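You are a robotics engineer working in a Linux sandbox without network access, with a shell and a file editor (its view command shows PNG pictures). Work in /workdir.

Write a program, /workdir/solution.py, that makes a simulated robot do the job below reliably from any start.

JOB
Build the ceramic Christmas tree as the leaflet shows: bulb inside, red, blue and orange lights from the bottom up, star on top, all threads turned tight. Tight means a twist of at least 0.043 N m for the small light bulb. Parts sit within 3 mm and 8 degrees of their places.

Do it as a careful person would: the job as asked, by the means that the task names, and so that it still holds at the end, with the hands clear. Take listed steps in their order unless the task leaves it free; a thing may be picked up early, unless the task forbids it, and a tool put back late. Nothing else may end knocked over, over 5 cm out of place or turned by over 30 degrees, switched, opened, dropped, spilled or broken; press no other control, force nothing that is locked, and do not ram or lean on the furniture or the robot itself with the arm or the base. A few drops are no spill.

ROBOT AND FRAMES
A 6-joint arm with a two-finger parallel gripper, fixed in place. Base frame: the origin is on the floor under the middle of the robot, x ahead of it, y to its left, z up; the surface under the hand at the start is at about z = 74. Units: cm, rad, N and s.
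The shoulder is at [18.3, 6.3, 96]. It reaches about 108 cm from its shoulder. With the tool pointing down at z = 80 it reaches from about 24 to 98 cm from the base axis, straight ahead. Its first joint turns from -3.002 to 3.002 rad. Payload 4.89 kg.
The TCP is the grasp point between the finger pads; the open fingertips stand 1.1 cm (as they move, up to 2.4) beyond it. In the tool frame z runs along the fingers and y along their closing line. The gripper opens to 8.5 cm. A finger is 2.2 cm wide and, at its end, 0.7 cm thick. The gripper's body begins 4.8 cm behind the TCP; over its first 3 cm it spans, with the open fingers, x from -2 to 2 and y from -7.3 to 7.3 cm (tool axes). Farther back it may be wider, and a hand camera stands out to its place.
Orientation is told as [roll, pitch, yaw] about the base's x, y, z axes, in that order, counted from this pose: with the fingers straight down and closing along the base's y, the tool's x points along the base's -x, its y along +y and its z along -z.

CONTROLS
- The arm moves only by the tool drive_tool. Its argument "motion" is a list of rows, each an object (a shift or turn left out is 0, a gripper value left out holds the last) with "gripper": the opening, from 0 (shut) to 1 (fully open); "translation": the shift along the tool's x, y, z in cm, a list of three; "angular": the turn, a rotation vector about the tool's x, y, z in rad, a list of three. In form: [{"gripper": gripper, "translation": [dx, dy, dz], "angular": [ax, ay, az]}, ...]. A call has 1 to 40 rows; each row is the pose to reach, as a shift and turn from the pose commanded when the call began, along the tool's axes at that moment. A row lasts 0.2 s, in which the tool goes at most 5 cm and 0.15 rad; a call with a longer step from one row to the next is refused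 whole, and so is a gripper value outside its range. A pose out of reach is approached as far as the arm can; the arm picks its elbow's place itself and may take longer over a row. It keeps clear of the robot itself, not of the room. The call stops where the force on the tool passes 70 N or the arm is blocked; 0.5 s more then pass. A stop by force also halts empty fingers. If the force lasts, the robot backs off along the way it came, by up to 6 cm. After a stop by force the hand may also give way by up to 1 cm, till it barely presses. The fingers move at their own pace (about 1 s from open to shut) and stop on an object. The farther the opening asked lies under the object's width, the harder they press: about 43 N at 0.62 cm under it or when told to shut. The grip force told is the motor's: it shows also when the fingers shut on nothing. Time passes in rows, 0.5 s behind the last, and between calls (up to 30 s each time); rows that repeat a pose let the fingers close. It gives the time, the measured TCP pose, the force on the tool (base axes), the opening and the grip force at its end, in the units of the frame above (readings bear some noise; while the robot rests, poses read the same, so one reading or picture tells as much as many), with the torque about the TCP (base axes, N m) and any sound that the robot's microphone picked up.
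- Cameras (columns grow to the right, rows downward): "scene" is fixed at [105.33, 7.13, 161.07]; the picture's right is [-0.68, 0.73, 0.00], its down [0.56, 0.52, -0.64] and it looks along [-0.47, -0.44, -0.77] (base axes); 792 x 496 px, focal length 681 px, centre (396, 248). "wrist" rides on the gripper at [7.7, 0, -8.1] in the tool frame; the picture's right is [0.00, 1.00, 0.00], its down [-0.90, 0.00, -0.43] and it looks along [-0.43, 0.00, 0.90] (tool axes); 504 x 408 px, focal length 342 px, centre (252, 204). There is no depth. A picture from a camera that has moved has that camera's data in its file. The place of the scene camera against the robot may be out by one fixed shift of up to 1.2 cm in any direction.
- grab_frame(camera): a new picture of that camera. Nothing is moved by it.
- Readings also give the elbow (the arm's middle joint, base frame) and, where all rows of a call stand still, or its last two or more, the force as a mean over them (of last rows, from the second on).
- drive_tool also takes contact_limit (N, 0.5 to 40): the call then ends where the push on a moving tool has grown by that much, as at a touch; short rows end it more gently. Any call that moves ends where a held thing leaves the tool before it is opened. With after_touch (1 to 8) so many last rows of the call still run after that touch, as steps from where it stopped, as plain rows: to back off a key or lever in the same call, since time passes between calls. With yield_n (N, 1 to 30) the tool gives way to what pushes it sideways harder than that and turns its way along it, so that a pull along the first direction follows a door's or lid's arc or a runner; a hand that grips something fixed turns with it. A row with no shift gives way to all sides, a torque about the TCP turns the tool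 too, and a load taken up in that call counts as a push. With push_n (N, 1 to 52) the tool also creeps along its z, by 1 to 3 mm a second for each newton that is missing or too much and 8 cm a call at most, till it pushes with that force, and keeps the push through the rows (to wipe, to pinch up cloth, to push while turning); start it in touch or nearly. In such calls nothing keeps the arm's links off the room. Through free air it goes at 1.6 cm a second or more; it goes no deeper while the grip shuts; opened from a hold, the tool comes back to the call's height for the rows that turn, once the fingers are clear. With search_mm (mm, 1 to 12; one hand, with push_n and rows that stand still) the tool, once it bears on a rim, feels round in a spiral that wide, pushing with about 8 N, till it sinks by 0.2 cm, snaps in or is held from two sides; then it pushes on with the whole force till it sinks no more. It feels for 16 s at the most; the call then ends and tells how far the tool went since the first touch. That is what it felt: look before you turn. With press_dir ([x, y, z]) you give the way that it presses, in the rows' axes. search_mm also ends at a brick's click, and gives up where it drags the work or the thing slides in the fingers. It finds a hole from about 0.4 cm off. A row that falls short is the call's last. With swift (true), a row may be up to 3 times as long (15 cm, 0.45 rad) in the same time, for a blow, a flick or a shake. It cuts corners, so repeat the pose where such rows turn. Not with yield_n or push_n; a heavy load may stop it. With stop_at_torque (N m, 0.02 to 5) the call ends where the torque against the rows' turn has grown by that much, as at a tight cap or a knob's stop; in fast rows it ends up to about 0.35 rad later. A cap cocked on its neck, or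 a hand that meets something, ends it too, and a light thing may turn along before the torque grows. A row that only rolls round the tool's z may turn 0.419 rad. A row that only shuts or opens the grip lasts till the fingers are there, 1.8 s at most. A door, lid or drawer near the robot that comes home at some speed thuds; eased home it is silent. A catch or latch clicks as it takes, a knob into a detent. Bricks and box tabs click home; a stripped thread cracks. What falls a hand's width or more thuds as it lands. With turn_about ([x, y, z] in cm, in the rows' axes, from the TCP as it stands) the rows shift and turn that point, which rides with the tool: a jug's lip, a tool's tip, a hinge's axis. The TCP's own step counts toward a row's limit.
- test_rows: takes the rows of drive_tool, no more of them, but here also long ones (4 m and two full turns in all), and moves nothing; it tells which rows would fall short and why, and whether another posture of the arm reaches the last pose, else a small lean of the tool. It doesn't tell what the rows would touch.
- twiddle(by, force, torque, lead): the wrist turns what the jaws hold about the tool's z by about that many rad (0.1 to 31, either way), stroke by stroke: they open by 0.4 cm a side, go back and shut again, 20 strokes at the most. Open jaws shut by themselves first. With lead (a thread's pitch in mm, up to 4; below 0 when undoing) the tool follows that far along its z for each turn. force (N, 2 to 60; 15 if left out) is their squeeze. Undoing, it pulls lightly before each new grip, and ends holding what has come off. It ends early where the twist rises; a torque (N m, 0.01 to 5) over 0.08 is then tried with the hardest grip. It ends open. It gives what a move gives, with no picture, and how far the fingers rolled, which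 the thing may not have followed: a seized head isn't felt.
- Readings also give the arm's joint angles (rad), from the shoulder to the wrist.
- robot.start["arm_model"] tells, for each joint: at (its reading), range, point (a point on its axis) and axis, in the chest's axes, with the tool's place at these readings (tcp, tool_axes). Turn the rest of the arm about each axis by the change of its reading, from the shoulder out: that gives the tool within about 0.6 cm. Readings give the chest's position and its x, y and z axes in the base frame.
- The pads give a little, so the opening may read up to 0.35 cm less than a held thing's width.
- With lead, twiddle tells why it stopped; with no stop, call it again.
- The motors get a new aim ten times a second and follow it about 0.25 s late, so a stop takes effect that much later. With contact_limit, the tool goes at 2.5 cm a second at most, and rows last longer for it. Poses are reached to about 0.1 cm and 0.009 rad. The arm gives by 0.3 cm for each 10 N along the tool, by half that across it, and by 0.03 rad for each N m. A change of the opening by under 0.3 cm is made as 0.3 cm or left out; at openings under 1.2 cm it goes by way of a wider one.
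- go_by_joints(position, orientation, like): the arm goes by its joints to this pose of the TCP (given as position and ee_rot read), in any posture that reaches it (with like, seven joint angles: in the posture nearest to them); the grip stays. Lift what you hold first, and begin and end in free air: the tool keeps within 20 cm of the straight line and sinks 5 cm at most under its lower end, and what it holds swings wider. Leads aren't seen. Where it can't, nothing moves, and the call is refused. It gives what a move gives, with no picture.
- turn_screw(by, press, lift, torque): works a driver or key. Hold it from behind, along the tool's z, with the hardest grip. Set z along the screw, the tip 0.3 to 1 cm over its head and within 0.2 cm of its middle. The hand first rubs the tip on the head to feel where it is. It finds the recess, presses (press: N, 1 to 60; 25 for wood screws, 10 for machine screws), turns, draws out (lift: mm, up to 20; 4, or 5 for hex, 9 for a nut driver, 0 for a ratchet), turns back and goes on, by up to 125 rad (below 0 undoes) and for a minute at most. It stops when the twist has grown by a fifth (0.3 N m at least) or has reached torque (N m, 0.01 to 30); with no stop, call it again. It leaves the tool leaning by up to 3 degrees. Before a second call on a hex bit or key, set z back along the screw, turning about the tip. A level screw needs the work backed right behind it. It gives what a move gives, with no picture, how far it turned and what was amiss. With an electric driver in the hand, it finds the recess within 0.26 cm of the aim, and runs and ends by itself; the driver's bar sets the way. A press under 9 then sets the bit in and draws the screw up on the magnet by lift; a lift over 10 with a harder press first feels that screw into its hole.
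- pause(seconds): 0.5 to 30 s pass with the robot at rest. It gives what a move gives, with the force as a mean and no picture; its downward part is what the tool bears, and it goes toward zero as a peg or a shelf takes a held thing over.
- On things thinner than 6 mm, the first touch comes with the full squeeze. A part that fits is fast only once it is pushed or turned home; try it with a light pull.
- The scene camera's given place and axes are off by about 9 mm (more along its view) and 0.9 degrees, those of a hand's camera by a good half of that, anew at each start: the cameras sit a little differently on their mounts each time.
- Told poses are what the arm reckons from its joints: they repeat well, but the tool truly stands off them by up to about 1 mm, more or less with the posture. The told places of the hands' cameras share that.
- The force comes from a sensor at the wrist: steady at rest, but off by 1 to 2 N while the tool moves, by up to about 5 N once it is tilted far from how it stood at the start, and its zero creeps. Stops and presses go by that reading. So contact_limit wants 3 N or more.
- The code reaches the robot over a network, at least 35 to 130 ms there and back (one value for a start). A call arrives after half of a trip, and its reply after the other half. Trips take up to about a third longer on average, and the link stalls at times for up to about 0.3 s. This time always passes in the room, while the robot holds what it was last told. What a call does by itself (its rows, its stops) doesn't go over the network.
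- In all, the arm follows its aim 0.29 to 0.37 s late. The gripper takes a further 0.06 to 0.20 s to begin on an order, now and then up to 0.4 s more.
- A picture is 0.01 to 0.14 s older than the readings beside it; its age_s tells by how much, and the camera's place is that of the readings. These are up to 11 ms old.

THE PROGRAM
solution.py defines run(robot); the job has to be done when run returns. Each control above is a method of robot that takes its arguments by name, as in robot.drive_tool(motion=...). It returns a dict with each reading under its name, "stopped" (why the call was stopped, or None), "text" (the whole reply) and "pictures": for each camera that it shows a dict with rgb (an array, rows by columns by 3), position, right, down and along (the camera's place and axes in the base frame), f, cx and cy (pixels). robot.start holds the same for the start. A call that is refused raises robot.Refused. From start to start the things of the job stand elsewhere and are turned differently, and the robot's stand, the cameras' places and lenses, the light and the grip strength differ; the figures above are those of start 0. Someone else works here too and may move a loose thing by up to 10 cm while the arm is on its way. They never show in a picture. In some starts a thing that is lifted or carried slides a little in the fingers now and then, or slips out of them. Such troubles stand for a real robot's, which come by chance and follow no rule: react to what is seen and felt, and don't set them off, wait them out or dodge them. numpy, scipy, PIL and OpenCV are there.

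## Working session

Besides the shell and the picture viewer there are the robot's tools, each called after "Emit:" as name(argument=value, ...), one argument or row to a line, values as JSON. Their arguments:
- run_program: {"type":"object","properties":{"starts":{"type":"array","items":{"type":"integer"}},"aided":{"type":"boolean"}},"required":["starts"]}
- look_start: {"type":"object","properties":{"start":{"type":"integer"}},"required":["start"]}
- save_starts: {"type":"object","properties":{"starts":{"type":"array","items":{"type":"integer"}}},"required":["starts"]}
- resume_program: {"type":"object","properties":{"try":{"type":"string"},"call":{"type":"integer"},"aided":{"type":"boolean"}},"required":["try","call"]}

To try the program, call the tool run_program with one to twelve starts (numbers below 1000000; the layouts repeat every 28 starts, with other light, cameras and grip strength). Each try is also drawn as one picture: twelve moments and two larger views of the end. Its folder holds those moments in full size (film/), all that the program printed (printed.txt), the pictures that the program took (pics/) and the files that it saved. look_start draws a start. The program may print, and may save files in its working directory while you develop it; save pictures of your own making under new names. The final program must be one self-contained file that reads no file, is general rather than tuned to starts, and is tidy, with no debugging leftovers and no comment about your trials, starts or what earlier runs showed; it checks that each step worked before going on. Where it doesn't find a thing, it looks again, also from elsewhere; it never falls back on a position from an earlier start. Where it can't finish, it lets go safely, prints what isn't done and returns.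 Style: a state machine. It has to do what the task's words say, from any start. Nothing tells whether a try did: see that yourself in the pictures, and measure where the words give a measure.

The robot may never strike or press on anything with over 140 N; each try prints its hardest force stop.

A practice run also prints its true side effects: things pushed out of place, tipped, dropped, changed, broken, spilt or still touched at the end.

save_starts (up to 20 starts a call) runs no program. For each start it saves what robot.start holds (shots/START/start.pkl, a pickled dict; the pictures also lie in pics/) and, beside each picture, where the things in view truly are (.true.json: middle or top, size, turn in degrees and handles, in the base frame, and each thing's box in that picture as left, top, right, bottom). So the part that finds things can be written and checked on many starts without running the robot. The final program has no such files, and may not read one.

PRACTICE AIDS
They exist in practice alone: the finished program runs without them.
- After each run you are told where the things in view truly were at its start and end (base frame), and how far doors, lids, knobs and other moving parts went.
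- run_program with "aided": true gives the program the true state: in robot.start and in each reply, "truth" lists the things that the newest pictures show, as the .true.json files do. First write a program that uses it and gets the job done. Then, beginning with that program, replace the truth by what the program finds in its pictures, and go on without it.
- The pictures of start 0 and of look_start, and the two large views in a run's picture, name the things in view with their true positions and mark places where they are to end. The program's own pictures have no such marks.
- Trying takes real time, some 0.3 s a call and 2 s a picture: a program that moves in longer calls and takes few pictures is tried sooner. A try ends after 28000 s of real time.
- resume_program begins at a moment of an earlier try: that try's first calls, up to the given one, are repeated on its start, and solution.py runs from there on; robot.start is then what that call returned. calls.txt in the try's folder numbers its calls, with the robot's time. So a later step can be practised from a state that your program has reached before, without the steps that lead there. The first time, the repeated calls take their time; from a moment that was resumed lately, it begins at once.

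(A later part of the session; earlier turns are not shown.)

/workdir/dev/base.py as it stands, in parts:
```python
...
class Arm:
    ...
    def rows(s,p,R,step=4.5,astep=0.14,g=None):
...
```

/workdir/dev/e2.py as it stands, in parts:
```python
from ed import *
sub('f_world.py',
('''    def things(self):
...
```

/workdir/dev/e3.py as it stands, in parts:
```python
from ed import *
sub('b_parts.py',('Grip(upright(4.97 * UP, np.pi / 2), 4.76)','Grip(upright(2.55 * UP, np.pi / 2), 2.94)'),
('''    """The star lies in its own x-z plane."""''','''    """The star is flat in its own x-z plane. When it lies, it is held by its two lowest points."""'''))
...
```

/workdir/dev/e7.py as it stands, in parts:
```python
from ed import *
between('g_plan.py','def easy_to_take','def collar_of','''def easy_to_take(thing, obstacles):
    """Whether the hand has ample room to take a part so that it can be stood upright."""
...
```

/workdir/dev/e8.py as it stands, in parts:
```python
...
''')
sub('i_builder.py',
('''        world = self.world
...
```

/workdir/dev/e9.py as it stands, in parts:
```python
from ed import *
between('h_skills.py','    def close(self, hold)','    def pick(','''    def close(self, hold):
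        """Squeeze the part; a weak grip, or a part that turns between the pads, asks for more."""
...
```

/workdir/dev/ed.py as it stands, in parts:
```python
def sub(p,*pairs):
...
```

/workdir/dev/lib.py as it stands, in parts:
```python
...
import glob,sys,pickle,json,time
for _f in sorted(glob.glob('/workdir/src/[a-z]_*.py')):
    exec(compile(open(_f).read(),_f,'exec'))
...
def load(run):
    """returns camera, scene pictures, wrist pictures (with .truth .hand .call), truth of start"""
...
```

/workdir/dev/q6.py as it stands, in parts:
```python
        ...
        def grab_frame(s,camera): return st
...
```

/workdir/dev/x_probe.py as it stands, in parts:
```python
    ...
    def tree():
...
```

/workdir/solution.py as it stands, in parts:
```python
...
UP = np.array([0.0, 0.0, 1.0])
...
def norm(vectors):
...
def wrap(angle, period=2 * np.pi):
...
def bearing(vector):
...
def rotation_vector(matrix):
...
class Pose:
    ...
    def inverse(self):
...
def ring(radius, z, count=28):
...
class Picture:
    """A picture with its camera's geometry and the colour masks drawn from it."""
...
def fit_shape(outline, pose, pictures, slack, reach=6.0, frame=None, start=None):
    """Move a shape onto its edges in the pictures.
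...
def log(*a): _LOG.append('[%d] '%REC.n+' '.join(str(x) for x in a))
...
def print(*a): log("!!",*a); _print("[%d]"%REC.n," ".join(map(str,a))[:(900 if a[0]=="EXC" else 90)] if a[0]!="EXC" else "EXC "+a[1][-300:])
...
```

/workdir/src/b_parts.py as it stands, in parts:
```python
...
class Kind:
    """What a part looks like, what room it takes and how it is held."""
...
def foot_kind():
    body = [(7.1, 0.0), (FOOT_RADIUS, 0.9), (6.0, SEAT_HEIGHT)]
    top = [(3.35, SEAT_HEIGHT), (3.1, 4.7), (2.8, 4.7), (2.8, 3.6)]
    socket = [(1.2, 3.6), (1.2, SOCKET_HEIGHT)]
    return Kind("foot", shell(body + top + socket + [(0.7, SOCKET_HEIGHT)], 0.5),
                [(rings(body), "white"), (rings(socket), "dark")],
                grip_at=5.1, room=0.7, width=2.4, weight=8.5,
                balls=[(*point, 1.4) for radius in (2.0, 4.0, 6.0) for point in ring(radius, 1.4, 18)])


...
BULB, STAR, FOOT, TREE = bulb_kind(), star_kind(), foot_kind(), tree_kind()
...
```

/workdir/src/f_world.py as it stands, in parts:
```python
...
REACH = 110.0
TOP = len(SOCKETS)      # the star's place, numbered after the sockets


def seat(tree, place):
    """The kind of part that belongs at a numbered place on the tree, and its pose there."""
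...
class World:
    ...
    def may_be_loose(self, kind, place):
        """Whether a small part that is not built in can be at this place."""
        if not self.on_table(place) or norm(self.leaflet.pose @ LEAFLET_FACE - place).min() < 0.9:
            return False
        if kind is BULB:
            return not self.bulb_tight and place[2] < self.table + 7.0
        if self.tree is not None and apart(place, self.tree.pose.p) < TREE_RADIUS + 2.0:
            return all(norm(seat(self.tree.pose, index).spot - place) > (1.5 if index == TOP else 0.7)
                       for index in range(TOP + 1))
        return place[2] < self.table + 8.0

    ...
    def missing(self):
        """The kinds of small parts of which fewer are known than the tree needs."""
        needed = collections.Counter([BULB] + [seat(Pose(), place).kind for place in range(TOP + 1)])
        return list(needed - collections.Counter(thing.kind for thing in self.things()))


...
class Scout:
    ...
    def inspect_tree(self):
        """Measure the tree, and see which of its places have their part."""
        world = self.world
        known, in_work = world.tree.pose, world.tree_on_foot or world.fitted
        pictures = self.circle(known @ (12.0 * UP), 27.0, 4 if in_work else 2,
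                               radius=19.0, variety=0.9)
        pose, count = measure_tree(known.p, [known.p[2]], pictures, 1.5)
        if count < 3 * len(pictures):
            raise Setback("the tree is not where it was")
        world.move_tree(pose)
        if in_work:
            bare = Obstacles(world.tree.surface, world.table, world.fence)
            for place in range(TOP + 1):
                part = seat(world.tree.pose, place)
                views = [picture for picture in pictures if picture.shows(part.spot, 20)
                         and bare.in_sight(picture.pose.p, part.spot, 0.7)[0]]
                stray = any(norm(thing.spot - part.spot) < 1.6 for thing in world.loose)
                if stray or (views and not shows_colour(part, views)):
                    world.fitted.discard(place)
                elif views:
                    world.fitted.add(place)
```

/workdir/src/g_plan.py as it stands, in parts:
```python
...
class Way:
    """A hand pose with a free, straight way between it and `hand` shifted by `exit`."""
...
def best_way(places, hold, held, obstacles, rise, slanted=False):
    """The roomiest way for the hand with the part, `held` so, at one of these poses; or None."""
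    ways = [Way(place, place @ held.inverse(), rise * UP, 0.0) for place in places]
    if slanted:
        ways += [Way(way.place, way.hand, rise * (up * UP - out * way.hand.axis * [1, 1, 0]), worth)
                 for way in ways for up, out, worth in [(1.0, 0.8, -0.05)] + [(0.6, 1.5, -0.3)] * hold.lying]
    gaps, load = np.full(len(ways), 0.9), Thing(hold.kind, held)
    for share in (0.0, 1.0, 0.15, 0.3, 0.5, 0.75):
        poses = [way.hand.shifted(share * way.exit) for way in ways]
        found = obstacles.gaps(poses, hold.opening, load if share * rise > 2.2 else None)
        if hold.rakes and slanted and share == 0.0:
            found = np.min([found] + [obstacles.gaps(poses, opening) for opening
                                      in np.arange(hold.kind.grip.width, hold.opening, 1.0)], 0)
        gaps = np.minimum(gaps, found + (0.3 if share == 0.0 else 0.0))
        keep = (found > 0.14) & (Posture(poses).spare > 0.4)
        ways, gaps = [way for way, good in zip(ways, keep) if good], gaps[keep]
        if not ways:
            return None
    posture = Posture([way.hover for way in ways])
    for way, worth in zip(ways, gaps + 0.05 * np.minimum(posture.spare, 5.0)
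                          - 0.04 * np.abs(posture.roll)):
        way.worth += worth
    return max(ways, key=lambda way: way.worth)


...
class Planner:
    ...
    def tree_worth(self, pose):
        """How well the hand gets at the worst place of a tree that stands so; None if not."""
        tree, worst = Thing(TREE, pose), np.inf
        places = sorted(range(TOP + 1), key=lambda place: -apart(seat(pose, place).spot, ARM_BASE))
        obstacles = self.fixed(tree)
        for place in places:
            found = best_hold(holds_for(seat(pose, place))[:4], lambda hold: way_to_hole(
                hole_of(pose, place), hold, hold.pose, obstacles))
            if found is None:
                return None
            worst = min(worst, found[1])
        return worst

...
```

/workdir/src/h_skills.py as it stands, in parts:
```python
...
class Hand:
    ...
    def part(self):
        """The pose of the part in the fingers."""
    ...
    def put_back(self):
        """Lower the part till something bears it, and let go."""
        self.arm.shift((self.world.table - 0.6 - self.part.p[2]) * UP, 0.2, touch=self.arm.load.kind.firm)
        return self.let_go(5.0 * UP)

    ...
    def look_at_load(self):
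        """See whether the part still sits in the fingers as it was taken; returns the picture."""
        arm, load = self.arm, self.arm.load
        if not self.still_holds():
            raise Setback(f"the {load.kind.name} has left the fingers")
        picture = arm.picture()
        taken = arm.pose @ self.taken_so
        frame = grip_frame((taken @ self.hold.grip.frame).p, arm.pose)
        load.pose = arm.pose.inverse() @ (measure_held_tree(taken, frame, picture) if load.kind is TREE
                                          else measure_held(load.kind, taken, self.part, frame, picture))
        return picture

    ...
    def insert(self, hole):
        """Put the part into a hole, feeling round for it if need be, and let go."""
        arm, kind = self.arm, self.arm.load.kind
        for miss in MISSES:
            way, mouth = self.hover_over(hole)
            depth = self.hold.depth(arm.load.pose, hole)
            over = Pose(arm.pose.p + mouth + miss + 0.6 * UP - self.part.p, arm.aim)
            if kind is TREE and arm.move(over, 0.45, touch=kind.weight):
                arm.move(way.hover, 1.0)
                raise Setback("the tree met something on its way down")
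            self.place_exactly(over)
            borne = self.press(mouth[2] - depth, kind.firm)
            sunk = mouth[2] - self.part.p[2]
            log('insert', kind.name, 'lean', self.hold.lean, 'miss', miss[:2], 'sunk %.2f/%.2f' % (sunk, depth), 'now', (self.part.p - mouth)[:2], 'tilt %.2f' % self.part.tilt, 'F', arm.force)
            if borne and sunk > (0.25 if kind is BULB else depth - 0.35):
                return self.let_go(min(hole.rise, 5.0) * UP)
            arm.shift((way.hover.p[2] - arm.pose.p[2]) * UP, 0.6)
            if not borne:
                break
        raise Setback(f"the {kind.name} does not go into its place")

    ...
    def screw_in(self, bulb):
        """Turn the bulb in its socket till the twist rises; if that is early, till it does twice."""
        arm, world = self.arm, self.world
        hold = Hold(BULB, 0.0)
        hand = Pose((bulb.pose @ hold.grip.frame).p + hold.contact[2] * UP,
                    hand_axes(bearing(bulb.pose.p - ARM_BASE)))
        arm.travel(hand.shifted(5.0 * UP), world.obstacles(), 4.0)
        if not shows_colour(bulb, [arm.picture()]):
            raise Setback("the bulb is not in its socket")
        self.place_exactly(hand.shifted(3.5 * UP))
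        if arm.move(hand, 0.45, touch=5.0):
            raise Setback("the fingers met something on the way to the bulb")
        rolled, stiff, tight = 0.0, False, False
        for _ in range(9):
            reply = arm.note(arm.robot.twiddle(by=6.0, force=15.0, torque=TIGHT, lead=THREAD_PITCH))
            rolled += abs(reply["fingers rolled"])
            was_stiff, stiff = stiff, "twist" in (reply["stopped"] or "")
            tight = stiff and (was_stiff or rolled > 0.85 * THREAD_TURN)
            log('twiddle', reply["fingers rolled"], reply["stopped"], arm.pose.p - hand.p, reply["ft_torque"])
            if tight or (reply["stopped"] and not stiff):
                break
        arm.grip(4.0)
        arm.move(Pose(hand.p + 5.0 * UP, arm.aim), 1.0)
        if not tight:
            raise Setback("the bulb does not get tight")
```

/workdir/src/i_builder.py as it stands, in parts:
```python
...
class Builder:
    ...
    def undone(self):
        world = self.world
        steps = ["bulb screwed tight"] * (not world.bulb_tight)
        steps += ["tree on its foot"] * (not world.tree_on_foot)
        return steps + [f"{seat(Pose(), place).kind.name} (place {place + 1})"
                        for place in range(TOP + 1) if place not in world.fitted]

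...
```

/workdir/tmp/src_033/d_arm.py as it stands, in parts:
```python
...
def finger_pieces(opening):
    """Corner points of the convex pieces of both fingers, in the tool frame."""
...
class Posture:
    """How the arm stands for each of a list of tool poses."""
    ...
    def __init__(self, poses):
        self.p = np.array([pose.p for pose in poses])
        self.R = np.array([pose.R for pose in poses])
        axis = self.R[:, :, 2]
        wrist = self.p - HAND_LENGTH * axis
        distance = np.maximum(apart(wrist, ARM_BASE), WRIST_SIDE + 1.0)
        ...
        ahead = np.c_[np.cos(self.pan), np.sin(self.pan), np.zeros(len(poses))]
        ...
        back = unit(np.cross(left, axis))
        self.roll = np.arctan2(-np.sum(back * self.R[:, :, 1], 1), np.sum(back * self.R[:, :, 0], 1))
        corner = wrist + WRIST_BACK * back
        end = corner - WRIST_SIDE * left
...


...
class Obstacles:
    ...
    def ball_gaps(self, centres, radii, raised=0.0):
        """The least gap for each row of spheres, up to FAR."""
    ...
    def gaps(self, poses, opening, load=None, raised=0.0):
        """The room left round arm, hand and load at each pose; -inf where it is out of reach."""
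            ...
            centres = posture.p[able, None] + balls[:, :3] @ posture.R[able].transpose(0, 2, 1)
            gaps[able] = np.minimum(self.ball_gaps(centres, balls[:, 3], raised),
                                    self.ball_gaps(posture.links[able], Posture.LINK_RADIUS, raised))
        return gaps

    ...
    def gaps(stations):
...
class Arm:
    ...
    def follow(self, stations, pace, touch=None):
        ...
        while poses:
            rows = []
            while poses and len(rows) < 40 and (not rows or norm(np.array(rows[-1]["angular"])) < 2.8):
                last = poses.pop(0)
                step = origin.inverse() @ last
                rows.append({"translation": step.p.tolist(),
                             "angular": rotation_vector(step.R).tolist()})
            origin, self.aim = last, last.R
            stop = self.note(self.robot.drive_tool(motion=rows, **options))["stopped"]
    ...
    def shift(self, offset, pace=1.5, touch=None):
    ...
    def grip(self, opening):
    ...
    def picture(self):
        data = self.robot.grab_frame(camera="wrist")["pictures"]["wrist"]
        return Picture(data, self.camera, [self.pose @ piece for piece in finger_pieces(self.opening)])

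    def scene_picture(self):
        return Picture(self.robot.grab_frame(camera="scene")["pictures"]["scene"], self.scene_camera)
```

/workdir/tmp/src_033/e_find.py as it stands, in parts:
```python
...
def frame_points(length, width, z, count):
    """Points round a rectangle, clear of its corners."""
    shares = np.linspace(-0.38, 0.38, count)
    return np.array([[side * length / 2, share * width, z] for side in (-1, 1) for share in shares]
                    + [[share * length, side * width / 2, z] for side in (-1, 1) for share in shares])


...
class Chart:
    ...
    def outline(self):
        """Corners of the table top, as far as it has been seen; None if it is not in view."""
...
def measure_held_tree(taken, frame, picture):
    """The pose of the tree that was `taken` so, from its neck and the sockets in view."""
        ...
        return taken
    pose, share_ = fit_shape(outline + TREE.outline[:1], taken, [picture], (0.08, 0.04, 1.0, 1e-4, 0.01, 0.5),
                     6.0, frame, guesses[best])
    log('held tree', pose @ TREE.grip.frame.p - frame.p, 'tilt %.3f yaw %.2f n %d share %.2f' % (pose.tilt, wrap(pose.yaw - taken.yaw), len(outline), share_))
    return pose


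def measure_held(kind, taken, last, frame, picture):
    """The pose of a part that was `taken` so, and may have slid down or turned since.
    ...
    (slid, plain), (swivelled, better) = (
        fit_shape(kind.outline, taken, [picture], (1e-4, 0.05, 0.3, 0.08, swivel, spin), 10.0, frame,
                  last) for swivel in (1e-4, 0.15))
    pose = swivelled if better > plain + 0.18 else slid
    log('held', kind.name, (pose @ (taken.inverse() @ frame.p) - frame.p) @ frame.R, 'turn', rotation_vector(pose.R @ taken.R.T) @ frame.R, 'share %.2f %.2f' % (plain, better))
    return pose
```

```bash
cd /workdir/dev; cat > e10.py <<'EOF'
from ed import *
sub('b_parts.py',
('''    return Kind("foot", shell''','''    balls = [(*point, 1.4) for radius in (2.0, 4.0, 6.0) for point in ring(radius, 1.4, 18)]
    return Kind("foot", shell'''),
('''width=2.4, weight=8.5,
                balls=[(*point, 1.4) for radius in (2.0, 4.0, 6.0) for point in ring(radius, 1.4, 18)])''','''width=2.4, weight=8.5, balls=balls)'''))
sub('d_arm.py',
('''        self.roll = np.arctan2(-np.sum(back * self.R[:, :, 1], 1), np.sum(back * self.R[:, :, 0], 1))
''','''        self.roll = -bearing(np.einsum("ni,nij->jn", back, self.R))
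'''),
('''            gaps[able] = np.minimum(self.ball_gaps(centres, balls[:, 3], raised),
                                    self.ball_gaps(posture.links[able], Posture.LINK_RADIUS, raised))
''','''            links = self.ball_gaps(posture.links[able], Posture.LINK_RADIUS, raised)
            gaps[able] = np.minimum(self.ball_gaps(centres, balls[:, 3], raised), links)
'''),
('''            rows = []
            while poses and len(rows) < 40 and (not rows or norm(np.array(rows[-1]["angular"])) < 2.8):
                last = poses.pop(0)
                step = origin.inverse() @ last
                rows.append({"translation": step.p.tolist(),
                             "angular": rotation_vector(step.R).tolist()})
''','''            rows, turn = [], np.zeros(3)
            while poses and len(rows) < 40 and norm(turn) < 2.8:
                last = poses.pop(0)
                step = origin.inverse() @ last
                turn = rotation_vector(step.R)
                rows.append({"translation": step.p.tolist(), "angular": turn.tolist()})
'''),
('''        data = self.robot.grab_frame(camera="wrist")["pictures"]["wrist"]
        return Picture(data, self.camera, [self.pose @ piece for piece in finger_pieces(self.opening)])
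''','''        data = self.robot.grab_frame(camera="wrist")["pictures"]["wrist"]
        fingers = [self.pose @ piece for piece in finger_pieces(self.opening)]
        return Picture(data, self.camera, fingers)
'''),
('''        return Picture(self.robot.grab_frame(camera="scene")["pictures"]["scene"], self.scene_camera)
''','''        data = self.robot.grab_frame(camera="scene")["pictures"]["scene"]
        return Picture(data, self.scene_camera)
'''))
sub('e_find.py',
('''    shares = np.linspace(-0.38, 0.38, count)
    return np.array([[side * length / 2, share * width, z] for side in (-1, 1) for share in shares]
                    + [[share * length, side * width / 2, z] for side in (-1, 1) for share in shares])
''','''    pairs = list(itertools.product((-0.5, 0.5), np.linspace(-0.38, 0.38, count)))
    return np.array([[side * length, share * width, z] for side, share in pairs]
                    + [[share * length, side * width, z] for side, share in pairs])
'''),
('''    pose, share_ = fit_shape(outline + TREE.outline[:1], taken, [picture], (0.08, 0.04, 1.0, 1e-4, 0.01, 0.5),
                     6.0, frame, guesses[best])
    log('held tree', pose @ TREE.grip.frame.p - frame.p, 'tilt %.3f yaw %.2f n %d share %.2f' % (pose.tilt, wrap(pose.yaw - taken.yaw), len(outline), share_))
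    return pose
''','''    return fit_shape(outline + TREE.outline[:1], taken, [picture],
                     (0.08, 0.04, 1.0, 1e-4, 0.01, 0.5), 6.0, frame, guesses[best])[0]
'''),
('''        fit_shape(kind.outline, taken, [picture], (1e-4, 0.05, 0.3, 0.08, swivel, spin), 10.0, frame,
                  last) for swivel in (1e-4, 0.15))
    pose = swivelled if better > plain + 0.18 else slid
    log('held', kind.name, (pose @ (taken.inverse() @ frame.p) - frame.p) @ frame.R, 'turn', rotation_vector(pose.R @ taken.R.T) @ frame.R, 'share %.2f %.2f' % (plain, better))
    return pose
''','''        fit_shape(kind.outline, taken, [picture], (1e-4, 0.05, 0.3, 0.08, swivel, spin), 10.0,
                  frame, last) for swivel in (1e-4, 0.15))
    log('share %.2f %.2f' % (plain, better))
    return swivelled if better > plain + 0.18 else slid
'''))
sub('f_world.py',
('''            return all(norm(seat(self.tree.pose, index).spot - place) > (1.5 if index == TOP else 0.7)
                       for index in range(TOP + 1))
''','''            *lights, star = (norm(seat(self.tree.pose, index).spot - place) for index in PLACES)
            return min(lights) > 0.7 and star > 1.5
'''),
('''for place in range(TOP + 1)])''','''for place in PLACES])'''),
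('''            for place in range(TOP + 1):''','''            for place in PLACES:'''),
('''numbered after the sockets
''','''numbered after the sockets
PLACES = range(TOP + 1)
'''))
sub('g_plan.py',
('''        ways += [Way(way.place, way.hand, rise * (up * UP - out * way.hand.axis * [1, 1, 0]), worth)
                 for way in ways for up, out, worth in [(1.0, 0.8, -0.05)] + [(0.6, 1.5, -0.3)] * hold.lying]
''','''        slants = [(1.0, 0.8, -0.05)] + [(0.6, 1.5, -0.3)] * hold.lying
        ways += [Way(way.place, way.hand, rise * (up * UP - out * way.hand.axis * [1, 1, 0]), worth)
                 for way in ways for up, out, worth in slants]
'''),
('sorted(range(TOP + 1), key','sorted(PLACES, key'))
sub('h_skills.py',
('''        self.arm.shift((self.world.table - 0.6 - self.part.p[2]) * UP, 0.2, touch=self.arm.load.kind.firm)
''','''        way_down = (self.world.table - 0.6 - self.part.p[2]) * UP
        self.arm.shift(way_down, 0.2, touch=self.arm.load.kind.firm)
'''),
('''        load.pose = arm.pose.inverse() @ (measure_held_tree(taken, frame, picture) if load.kind is TREE
                                          else measure_held(load.kind, taken, self.part, frame, picture))
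''','''        seen = (measure_held_tree(taken, frame, picture) if load.kind is TREE
                else measure_held(load.kind, taken, self.part, frame, picture))
        log('held', load.kind.name, (seen @ (taken.inverse() @ frame.p) - frame.p) @ frame.R, 'turn', rotation_vector(seen.R @ taken.R.T) @ frame.R)
        load.pose = arm.pose.inverse() @ seen
'''),
('''"""Turn the bulb in its socket till the twist rises; if that is early, till it does twice."""''','''"""Turn the bulb in till the twist rises; if that is early, till it does so twice."""'''))
sub('i_builder.py',('for place in range(TOP + 1) if','for place in PLACES if'))
EOF
python e10.py; cat > build.py <<'EOF'
"""build.py [tail.py] : concatenates src parts (and a dev tail) into solution.py; without tails the log lines are left out"""
import glob,sys,re
text=''.join(open(f).read() for f in sorted(glob.glob('/workdir/src/[a-z]_*.py')))
if len(sys.argv)==1: text=re.sub(r'(?m)^ *log\(.*\n','',text)
for t in sys.argv[1:]: text+='\n\n'+open(t).read()
open('/workdir/solution.py','w').write(text.rstrip('\n')+'\n')
compile(text,'solution','exec'); print(len(text.split('\n')),'lines')
EOF
cat > lint.py <<'EOF'
import ast,re,collections,builtins
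src=open('/workdir/solution.py').read(); T=ast.parse(src)
words=collections.Counter(re.findall(r'[A-Za-z_]\w*',src))
for n in ast.walk(T):
    if isinstance(n,(ast.FunctionDef,ast.ClassDef)) and words[n.name]<2 and not n.name.startswith('__'): print('unused',n.name)
    if isinstance(n,ast.Attribute) and isinstance(n.ctx,ast.Store) and not any(isinstance(m,ast.Attribute) and m.attr==n.attr and isinstance(m.ctx,ast.Load) for m in ast.walk(T)): print('attr never read',n.attr)
    if isinstance(n,ast.FunctionDef):
        st={m.id for m in ast.walk(n) if isinstance(m,ast.Name) and isinstance(m.ctx,ast.Store)}|{a.arg for a in n.args.args}
        ld={m.id for m in ast.walk(n) if isinstance(m,ast.Name) and isinstance(m.ctx,ast.Load)}
        if st-ld-{'_','self'}: print(n.name,'unused',st-ld-{'_','self'})
alls={m.id for m in ast.walk(T) if isinstance(m,ast.Name) and isinstance(m.ctx,ast.Store)}|{m.arg for m in ast.walk(T) if isinstance(m,ast.arg)}|{m.name for m in ast.walk(T) if isinstance(m,(ast.FunctionDef,ast.ClassDef,ast.ExceptHandler,ast.alias))}|{'np'}|set(dir(builtins))
print('undefined',{m.id for m in ast.walk(T) if isinstance(m,ast.Name)}-alls)
for n in T.body:
    if isinstance(n,ast.Assign):
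        for m in ast.walk(n.targets[0]):
            if isinstance(m,ast.Name) and words[m.id]<2: print('unused const',m.id)
for i,l in enumerate(src.split('\n')):
    if len(l)>100: print('long',i+1,l)
EOF
python build.py; python lint.py; python - <<'EOF'
import pickle,glob,numpy as np
P=[];A=[]
for f in glob.glob('../shots/*/start.pkl'):
    s=pickle.load(open(f,'rb')); P.append(s['chest position']); w=s['pictures']['wrist']; A.append([w['f'],*w['rgb'].shape[:2]])
print(len(P),np.min(P,0),np.max(P,0),np.min(A,0),np.max(A,0))
EOF
```

```text
2576 lines
attr never read force
undefined set()
108 [-3.000e-02 -2.000e-02  9.598e+01] [2.000e-02 3.000e-02 9.602e+01] [342.5 408.  504. ] [342.5 408.  504. ]
```

```bash
cd /workdir/dev; sed -i '/self.force = np.array/d' ../src/d_arm.py; sed -i "s/, 'F', arm.force)/)/" ../src/h_skills.py; grep -n "\.force\b" ../src/*.py; python build.py; python lint.py; python build.py /workdir/dev/rec.py; rm -rf ../tmp/src_040; cp -r ../src ../tmp/src_040
```

```text
2575 lines
undefined set()
2615 lines
```

Emit:
run_program(
  starts=[130],
  aided=true,
)

```text
start 130: the program ran to its end; ended at 1143 s after 507 calls; force stops 0; side effects: none; picture: runs/040_start130/film.png
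truly, at the start (base frame, cm): ceramic tree foot middle [70.5, -51.7, 76.8], turned 177.0 degrees; ceramic tree middle [92.6, -53.9, 83.9], turned 88.0 degrees; red peg light middle [38.0, -68.6, 75.9], turned 71.0 degrees; red peg light middle [61.6, -38.3, 75.9], turned -25.0 degrees; red peg light middle [50.3, -69.3, 75.9], turned 109.0 degrees; red peg light middle [69.1, -61.8, 75.9], turned -155.0 degrees; blue peg light middle [39.9, -76.9, 75.9], turned 156.0 degrees; blue peg light middle [60.9, -34.5, 75.9], turned 102.0 degrees; blue peg light middle [71.3, -71.4, 75.9], turned 56.0 degrees; blue peg light middle [55.8, -35.6, 75.9], turned -96.0 degrees; orange peg light middle [41.7, -70.6, 75.9], turned 154.0 degrees; orange peg light middle [60.4, -65.6, 75.9], turned 172.0 degrees; orange peg light middle [58.7, -43.9, 75.9], turned 55.0 degrees; orange peg light middle [50.3, -32.4, 75.9], turned 111.0 degrees; tree star middle [45.0, -63.1, 78.1], turned 171.0 degrees; small light bulb middle [26.7, -48.9, 75.1], turned -83.0 degrees
truly, at the end (base frame, cm): ceramic tree foot middle [64.2, -50.4, 76.8], turned 161.0 degrees; ceramic tree middle [64.2, -50.5, 87.5], turned 60.0 degrees; red peg light middle [57.0, -46.3, 81.9], turned 130.0 degrees; red peg light middle [60.0, -57.7, 81.9], turned 79.0 degrees; red peg light middle [68.4, -43.3, 81.9], turned 56.0 degrees; red peg light middle [71.4, -54.7, 81.9], turned -73.0 degrees; blue peg light middle [57.9, -49.7, 86.9], turned -134.0 degrees; blue peg light middle [65.0, -44.2, 86.9], turned 49.0 degrees; blue peg light middle [63.3, -56.8, 86.9], turned -177.0 degrees; blue peg light middle [70.4, -51.4, 86.9], turned 121.0 degrees; orange peg light middle [68.5, -49.3, 91.5],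 turned 57.0 degrees; orange peg light middle [63.1, -46.2, 91.5], turned 153.0 degrees; orange peg light middle [65.3, -54.8, 91.5], turned -134.0 degrees; orange peg light middle [59.9, -51.7, 91.5], turned 171.0 degrees; tree star middle [64.2, -50.5, 99.6], turned 149.0 degrees; peg light holder middle [41.5, -48.5, 75.0], turned -180.0 degrees
[29] survey: the holes of the board do not fit the pictures
[507] The tree is built.
cpu 77 calls 507
```

```bash
cd /workdir; grep -h "calibrated" runs/040*/log.txt runs/033*/log.txt runs/027*/log.txt | cut -c1-120
```

```text
[29] calibrated 168 median 0.08 doubt 0.069 [-0.26  0.33  0.37] 73.94848626772635
[68] calibrated 168 median 0.07 doubt 0.018 [-0.31  0.37  0.34] 74.01673013556086
[35] calibrated 168 median 0.09 doubt 0.025 [ 0.31 -0.06 -0.89] 73.99188819068064
[41] calibrated 168 median 0.10 doubt 0.020 [ 0.13 -0.   -0.16] 73.96332203659784
[44] calibrated 168 median 0.20 doubt 0.024 [-0.13 -0.46  0.85] 73.97223072135232
[47] calibrated 168 median 0.13 doubt 0.019 [-0.32 -0.02 -0.26] 73.97172288965984
[50] calibrated 168 median 0.15 doubt 0.020 [ 0.38 -0.03  1.09] 73.90694657065421
[47] calibrated 168 median 0.12 doubt 0.019 [-0.43 -0.65  0.52] 73.9608651738144
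[43] calibrated 168 median 0.12 doubt 0.029 [ 0.09  0.22 -0.81] 73.9435290369789
[49] calibrated 166 median 0.22 doubt 0.022 [-0.05  0.37 -0.14] 73.97982127437754
[46] calibrated 168 median 0.09 doubt 0.018 [0.8  0.26 0.82] 73.98932214732899
[40] calibrated 168 median 0.11 doubt 0.016 [-0.24  0.18  0.31] 73.96552502109502
[46] calibrated 168 median 0.09 doubt 0.021 [0.   0.23 0.48] 73.96571222820559
[49] calibrated 168 median 0.12 doubt 0.015 [ 0.62  0.12 -0.16] 73.97197142242926
[46] calibrated 168 median 0.15 doubt 0.022 [0.41 0.04 0.69] 73.89607970031892
[45] calibrated 168 median 0.15 doubt 0.024 [-0.06 -0.39  0.92] 73.93745073867835
```

Emit:
run_program(
  starts=[161,106,125,177,100,156],
  aided=true,
)

```text
start 161: the program ran to its end; ended at 1108 s after 522 calls; force stops 0; side effects: none; picture: runs/041_start161/film.png
truly, at the start (base frame, cm): ceramic tree foot middle [60.8, -53.6, 76.8], turned -82.0 degrees; ceramic tree middle [90.5, -48.9, 83.9], turned -175.0 degrees; red peg light middle [40.4, -28.7, 75.9], turned -6.0 degrees; red peg light middle [37.8, -32.1, 75.9], turned 46.0 degrees; red peg light middle [54.9, -34.2, 75.9], turned 63.0 degrees; red peg light middle [33.5, -27.4, 75.9], turned -56.0 degrees; blue peg light middle [71.4, -29.9, 75.9], turned -6.0 degrees; blue peg light middle [62.6, -42.3, 75.9], turned -34.0 degrees; blue peg light middle [48.6, -76.3, 75.9], turned 115.0 degrees; blue peg light middle [72.3, -40.6, 75.9], turned -8.0 degrees; orange peg light middle [22.8, -47.0, 75.9], turned -102.0 degrees; orange peg light middle [54.6, -41.6, 75.9], turned -175.0 degrees; orange peg light middle [75.8, -51.1, 75.9], turned 116.0 degrees; orange peg light middle [61.2, -36.3, 75.9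], turned 21.0 degrees; tree star middle [46.2, -56.8, 78.1], turned -175.0 degrees; small light bulb middle [48.8, -30.7, 75.1], turned 148.0 degrees
truly, at the end (base frame, cm): ceramic tree foot middle [63.2, -50.9, 76.8], turned -84.0 degrees; ceramic tree middle [63.2, -50.9, 87.5], turned 150.0 degrees; red peg light middle [56.0, -46.7, 81.9], turned 20.0 degrees; red peg light middle [67.3, -43.7, 81.9], turned -7.0 degrees; red peg light middle [59.0, -58.2, 81.9], turned 168.0 degrees; red peg light middle [70.4, -55.1, 81.9], turned -158.0 degrees; blue peg light middle [62.4, -57.2, 86.9], turned 110.0 degrees; blue peg light middle [69.4, -51.7, 86.9], turned -174.0 degrees; blue peg light middle [56.9, -50.2, 86.9], turned 176.0 degrees; blue peg light middle [64.0, -44.7, 86.9], turned -27.0 degrees; orange peg light middle [62.0, -46.6, 91.5], turned -41.0 degrees; orange peg light middle [67.5, -49.7, 91.5], turned 77.0 degrees; orange peg light middle [64.4, -55.1, 91.5], turned 63.0 degrees; orange peg light middle [58.9, -52.1, 91.5], turned 81.0 degrees; tree star middle [63.1, -50.9, 99.6], turned 150.0 degrees; star holder middle [46.2, -56.8, 75.0], turned -175.0 degrees
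[82] insert_bulb: the hole is not where it was
[522] The tree is built.
cpu 71 calls 522

start 106: the program ran to its end; ended at 1010 s after 474 calls; force stops 0; side effects: none; picture: runs/041_start106/film.png
truly, at the start (base frame, cm): ceramic tree foot middle [62.7, -44.1, 76.8], turned 114.0 degrees; ceramic tree middle [87.5, -57.6, 83.9], turned -178.0 degrees; red peg light middle [27.8, -62.2, 75.9], turned 103.0 degrees; red peg light middle [68.8, -60.2, 75.9], turned 163.0 degrees; red peg light middle [53.1, -58.4, 75.9], turned 36.0 degrees; red peg light middle [49.9, -66.2, 75.9], turned 77.0 degrees; blue peg light middle [43.6, -39.0, 75.9], turned -36.0 degrees; blue peg light middle [28.8, -82.3, 75.9], turned -83.0 degrees; blue peg light middle [74.8, -56.5, 75.9], turned 82.0 degrees; blue peg light middle [43.7, -52.4, 75.9], turned 74.0 degrees; orange peg light middle [18.1, -52.3, 75.9], turned -166.0 degrees; orange peg light middle [33.2, -40.3, 75.9], turned 4.0 degrees; orange peg light middle [45.0, -69.1, 75.9], turned 55.0 degrees; orange peg light middle [44.8, -43.4, 75.9], turned 117.0 degrees; tree star middle [35.3, -68.7, 78.1], turned -177.0 degrees; small light bulb middle [58.7, -60.5, 75.1], turned 153.0 degrees
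truly, at the end (base frame, cm): ceramic tree foot middle [62.7, -44.1, 76.8], turned 114.0 degrees; ceramic tree middle [62.7, -44.1, 87.5], turned 150.0 degrees; red peg light middle [66.9, -37.0, 81.9], turned 66.0 degrees; red peg light middle [55.5, -39.9, 81.9], turned 56.0 degrees; red peg light middle [58.4, -51.3, 81.9], turned -156.0 degrees; blue peg light middle [56.5, -43.3, 86.9], turned 12.0 degrees; blue peg light middle [63.6, -37.9, 86.9], turned -102.0 degrees; blue peg light middle [61.8, -50.4, 86.9], turned 130.0 degrees; blue peg light middle [68.9, -45.0, 86.9], turned -35.0 degrees; orange peg light middle [58.4, -45.3, 91.5], turned -61.0 degrees; orange peg light middle [63.8, -48.3, 91.5], turned 177.0 degrees; orange peg light middle [66.9, -43.1, 91.5], turned -43.0 degrees; orange peg light middle [61.5, -39.9, 91.5], turned 98.0 degrees; tree star middle [62.7, -44.1, 99.6], turned 146.0 degrees
[28] survey: the holes of the board do not fit the pictures
[474] The tree is built.
cpu 68 calls 474

start 125: the program ran to its end; ended at 984 s after 461 calls; force stops 0; side effects: none; picture: runs/041_start125/film.png
truly, at the start (base frame, cm): ceramic tree foot middle [61.1, -55.9, 76.8], turned -57.0 degrees; ceramic tree middle [87.3, -50.9, 83.9], turned 55.0 degrees; red peg light middle [39.5, -61.0, 75.9], turned -91.0 degrees; red peg light middle [15.9, -41.8, 75.9], turned 164.0 degrees; red peg light middle [61.2, -43.1, 75.9], turned -69.0 degrees; red peg light middle [46.8, -40.7, 75.9], turned 178.0 degrees; blue peg light middle [50.8, -39.6, 75.9], turned 38.0 degrees; blue peg light middle [46.1, -54.5, 75.9], turned -157.0 degrees; blue peg light middle [43.3, -34.3, 75.9], turned -144.0 degrees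; orange peg light middle [16.8, -49.3, 75.9], turned -134.0 degrees; orange peg light middle [38.7, -33.1, 75.9], turned -130.0 degrees; orange peg light middle [47.2, -44.4, 75.9], turned 21.0 degrees; orange peg light middle [42.8, -60.1, 75.9], turned 173.0 degrees; tree star middle [44.0, -74.7, 78.1], turned 174.0 degrees; small light bulb middle [20.8, -33.7, 75.1], turned 152.0 degrees
truly, at the end (base frame, cm): ceramic tree foot middle [58.6, -57.0, 76.8], turned -63.0 degrees; ceramic tree middle [58.7, -57.0, 87.5], turned 62.0 degrees; red peg light middle [62.6, -49.6, 81.9], turned -176.0 degrees; red peg light middle [66.1, -60.8, 81.9], turned 63.0 degrees; red peg light middle [54.9, -64.3, 81.9], turned 37.0 degrees; red peg light middle [51.4, -53.1, 81.9], turned -155.0 degrees; blue peg light middle [64.9, -57.5, 86.9], turned -92.0 degrees; blue peg light middle [58.2, -63.2, 86.9], turned 86.0 degrees; blue peg light middle [59.3, -50.7, 86.9], turned 152.0 degrees; blue peg light middle [52.5, -56.4, 86.9], turned -93.0 degrees; orange peg light middle [60.0, -61.1, 91.5], turned 61.0 degrees; orange peg light middle [57.4, -52.8, 91.5], turned -136.0 degrees; orange peg light middle [54.5, -58.2, 91.5], turned 94.0 degrees; orange peg light middle [62.9, -55.6, 91.5], turned 75.0 degrees; tree star middle [58.7, -57.0, 99.6], turned -115.0 degrees; tree leaflet middle [77.1, -82.3, 87.3], turned -173.0 degrees
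[461] The tree is built.
cpu 63 calls 461

start 177: the program ran to its end; ended at 1360 s after 642 calls; force stops 0; side effects: none; picture: runs/041_start177/film.png
truly, at the start (base frame, cm): ceramic tree foot middle [73.6, -35.1, 76.8], turned -82.0 degrees; ceramic tree middle [101.4, -45.8, 83.9], turned 57.0 degrees; red peg light middle [36.8, -71.9, 75.9], turned -19.0 degrees; red peg light middle [26.4, -50.0, 75.9], turned 57.0 degrees; red peg light middle [30.1, -68.7, 75.9], turned -128.0 degrees; red peg light middle [63.9, -65.6, 75.9], turned -124.0 degrees; blue peg light middle [65.8, -62.1, 75.9], turned 111.0 degrees; blue peg light middle [46.7, -56.6, 75.9], turned 40.0 degrees; blue peg light middle [46.7, -26.2, 75.9], turned -50.0 degrees; blue peg light middle [54.7, -34.5, 75.9], turned -12.0 degrees; orange peg light middle [55.8, -44.8, 75.9], turned -16.0 degrees; orange peg light middle [58.4, -59.3, 75.9], turned 166.0 degrees; orange peg light middle [57.4, -51.3, 75.9], turned -53.0 degrees; orange peg light middle [62.7, -54.3, 75.9], turned 51.0 degrees; tree star middle [50.6, -63.3, 78.1], turned 164.0 degrees; small light bulb middle [60.5, -40.0, 75.1], turned 85.0 degrees
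truly, at the end (base frame, cm): ceramic tree foot middle [73.6, -35.2, 76.8], turned -86.0 degrees; ceramic tree middle [73.7, -35.3, 87.5], turned 76.0 degrees; red peg light middle [71.6, -43.4, 81.9], turned 135.0 degrees; red peg light middle [75.8, -27.3, 81.9], turned 83.0 degrees; red peg light middle [65.7, -33.3, 81.9], turned -53.0 degrees; red peg light middle [81.8, -37.4, 81.9], turned 115.0 degrees; blue peg light middle [74.6, -41.6, 86.9], turned -95.0 degrees; blue peg light middle [72.8, -29.0, 86.9], turned 26.0 degrees; blue peg light middle [80.0, -34.4, 86.9], turned -178.0 degrees; blue peg light middle [67.5, -36.3, 86.9], turned 41.0 degrees; orange peg light middle [77.5, -33.0, 91.5], turned -109.0 degrees; orange peg light middle [71.5, -31.6, 91.5], turned 163.0 degrees; orange peg light middle [69.9, -37.6, 91.5], turned 33.0 degrees; orange peg light middle [76.0, -39.1, 91.5], turned -133.0 degrees; tree star middle [73.7, -35.4, 99.6], turned -104.0 degrees
[395] fit_light: the orange light is not where it was
[559] fit_star: the arm stopped: stopped in row 7: the held thing left the tool; the commanded p
[642] The tree is built.
cpu 81 calls 642

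start 100: the program ran to its end; ended at 1080 s after 465 calls; force stops 0; side effects: none; picture: runs/041_start100/film.png
truly, at the start (base frame, cm): ceramic tree foot middle [67.3, -58.2, 76.8], turned -144.0 degrees; ceramic tree middle [91.3, -49.8, 83.9], turned -75.0 degrees; red peg light middle [71.0, -37.2, 75.9], turned -41.0 degrees; red peg light middle [29.6, -40.0, 75.9], turned -62.0 degrees; red peg light middle [45.5, -67.3, 75.9], turned 5.0 degrees; red peg light middle [77.4, -45.1, 75.9], turned 26.0 degrees; blue peg light middle [47.9, -72.5, 75.9], turned -62.0 degrees; blue peg light middle [53.5, -39.4, 75.9], turned 25.0 degrees; blue peg light middle [65.1, -43.3, 75.9], turned -174.0 degrees; blue peg light middle [43.0, -62.0, 75.9], turned -150.0 degrees; orange peg light middle [37.5, -31.6, 75.9], turned -9.0 degrees; orange peg light middle [47.9, -33.1, 75.9], turned -3.0 degrees; orange peg light middle [67.7, -72.3, 75.9], turned 169.0 degrees; orange peg light middle [41.0, -36.2, 75.9], turned -53.0 degrees; tree star middle [51.6, -65.0, 78.1], turned -170.0 degrees; small light bulb middle [26.4, -60.6, 75.1], turned -48.0 degrees
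truly, at the end (base frame, cm): ceramic tree foot middle [62.3, -54.4, 76.8], turned -147.0 degrees; ceramic tree middle [62.4, -54.4, 87.5], turned -121.0 degrees; red peg light middle [66.6, -47.2, 81.9], turned -116.0 degrees; red peg light middle [69.4, -58.6, 81.9], turned 161.0 degrees; red peg light middle [55.2, -50.1, 81.9], turned 20.0 degrees; red peg light middle [58.1, -61.5, 81.9], turned 125.0 degrees; blue peg light middle [63.3, -48.2, 86.9], turned -92.0 degrees; blue peg light middle [68.6, -55.3, 86.9], turned -107.0 degrees; blue peg light middle [61.5, -60.6, 86.9], turned -35.0 degrees; blue peg light middle [56.2, -53.5, 86.9], turned -90.0 degrees; orange peg light middle [63.4, -58.6, 91.5], turned 164.0 degrees; orange peg light middle [58.1, -55.5, 91.5], turned 67.0 degrees; orange peg light middle [66.7, -53.3, 91.5], turned 49.0 degrees; orange peg light middle [61.3, -50.1, 91.5], turned -71.0 degrees; tree star middle [62.3, -54.4, 99.6], turned 148.0 degrees; star holder middle [51.6, -65.0, 75.0], turned -170.0 degrees
[465] The tree is built.
cpu 63 calls 465

start 156: the program ran to its end; ended at 1362 s after 643 calls; force stops 0; side effects: none; picture: runs/041_start156/film.png
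truly, at the start (base frame, cm): ceramic tree foot middle [67.3, -58.2, 76.8], turned -144.0 degrees; ceramic tree middle [91.3, -49.8, 83.9], turned -75.0 degrees; red peg light middle [71.0, -37.2, 75.9], turned -41.0 degrees; red peg light middle [29.6, -40.0, 75.9], turned -62.0 degrees; red peg light middle [45.5, -67.3, 75.9], turned 5.0 degrees; red peg light middle [77.4, -45.1, 75.9], turned 26.0 degrees; blue peg light middle [47.9, -72.5, 75.9], turned -62.0 degrees; blue peg light middle [53.5, -39.4, 75.9], turned 25.0 degrees; blue peg light middle [65.1, -43.3, 75.9], turned -174.0 degrees; blue peg light middle [43.0, -62.0, 75.9], turned -150.0 degrees; orange peg light middle [37.5, -31.6, 75.9], turned -9.0 degrees; orange peg light middle [47.9, -33.1, 75.9], turned -3.0 degrees; orange peg light middle [67.7, -72.3, 75.9], turned 169.0 degrees; orange peg light middle [41.0, -36.2, 75.9], turned -53.0 degrees; tree star middle [51.6, -65.0, 78.1], turned -170.0 degrees; small light bulb middle [26.4, -60.6, 75.1], turned -48.0 degrees
truly, at the end (base frame, cm): ceramic tree foot middle [61.1, -53.9, 76.8], turned -157.0 degrees; ceramic tree middle [61.2, -53.9, 87.5], turned -120.0 degrees; red peg light middle [57.0, -61.1, 81.9], turned 64.0 degrees; red peg light middle [68.4, -58.1, 81.9], turned 161.0 degrees; red peg light middle [65.4, -46.7, 81.9], turned -70.0 degrees; red peg light middle [54.0, -49.7, 81.9], turned 41.0 degrees; blue peg light middle [62.0, -47.6, 86.9], turned -92.0 degrees; blue peg light middle [67.4, -54.7, 86.9], turned -106.0 degrees; blue peg light middle [60.4, -60.1, 86.9], turned -36.0 degrees; blue peg light middle [54.9, -53.0, 86.9], turned -90.0 degrees; orange peg light middle [57.0, -55.0, 91.5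], turned 74.0 degrees; orange peg light middle [60.1, -49.6, 91.5], turned -23.0 degrees; orange peg light middle [65.5, -52.7, 91.5], turned 26.0 degrees; orange peg light middle [62.4, -58.2, 91.5], turned 109.0 degrees; tree star middle [61.2, -53.9, 99.6], turned 150.0 degrees; star holder middle [51.6, -65.0, 75.0], turned -170.0 degrees
[47] survey: the foot is not where it was
[429] fit_light: the hand does not get at the orange light
[469] fit_light: the hand does not get at the orange light
[592] check: a part is missing from the tree
[643] The tree is built.
cpu 103 calls 643
```

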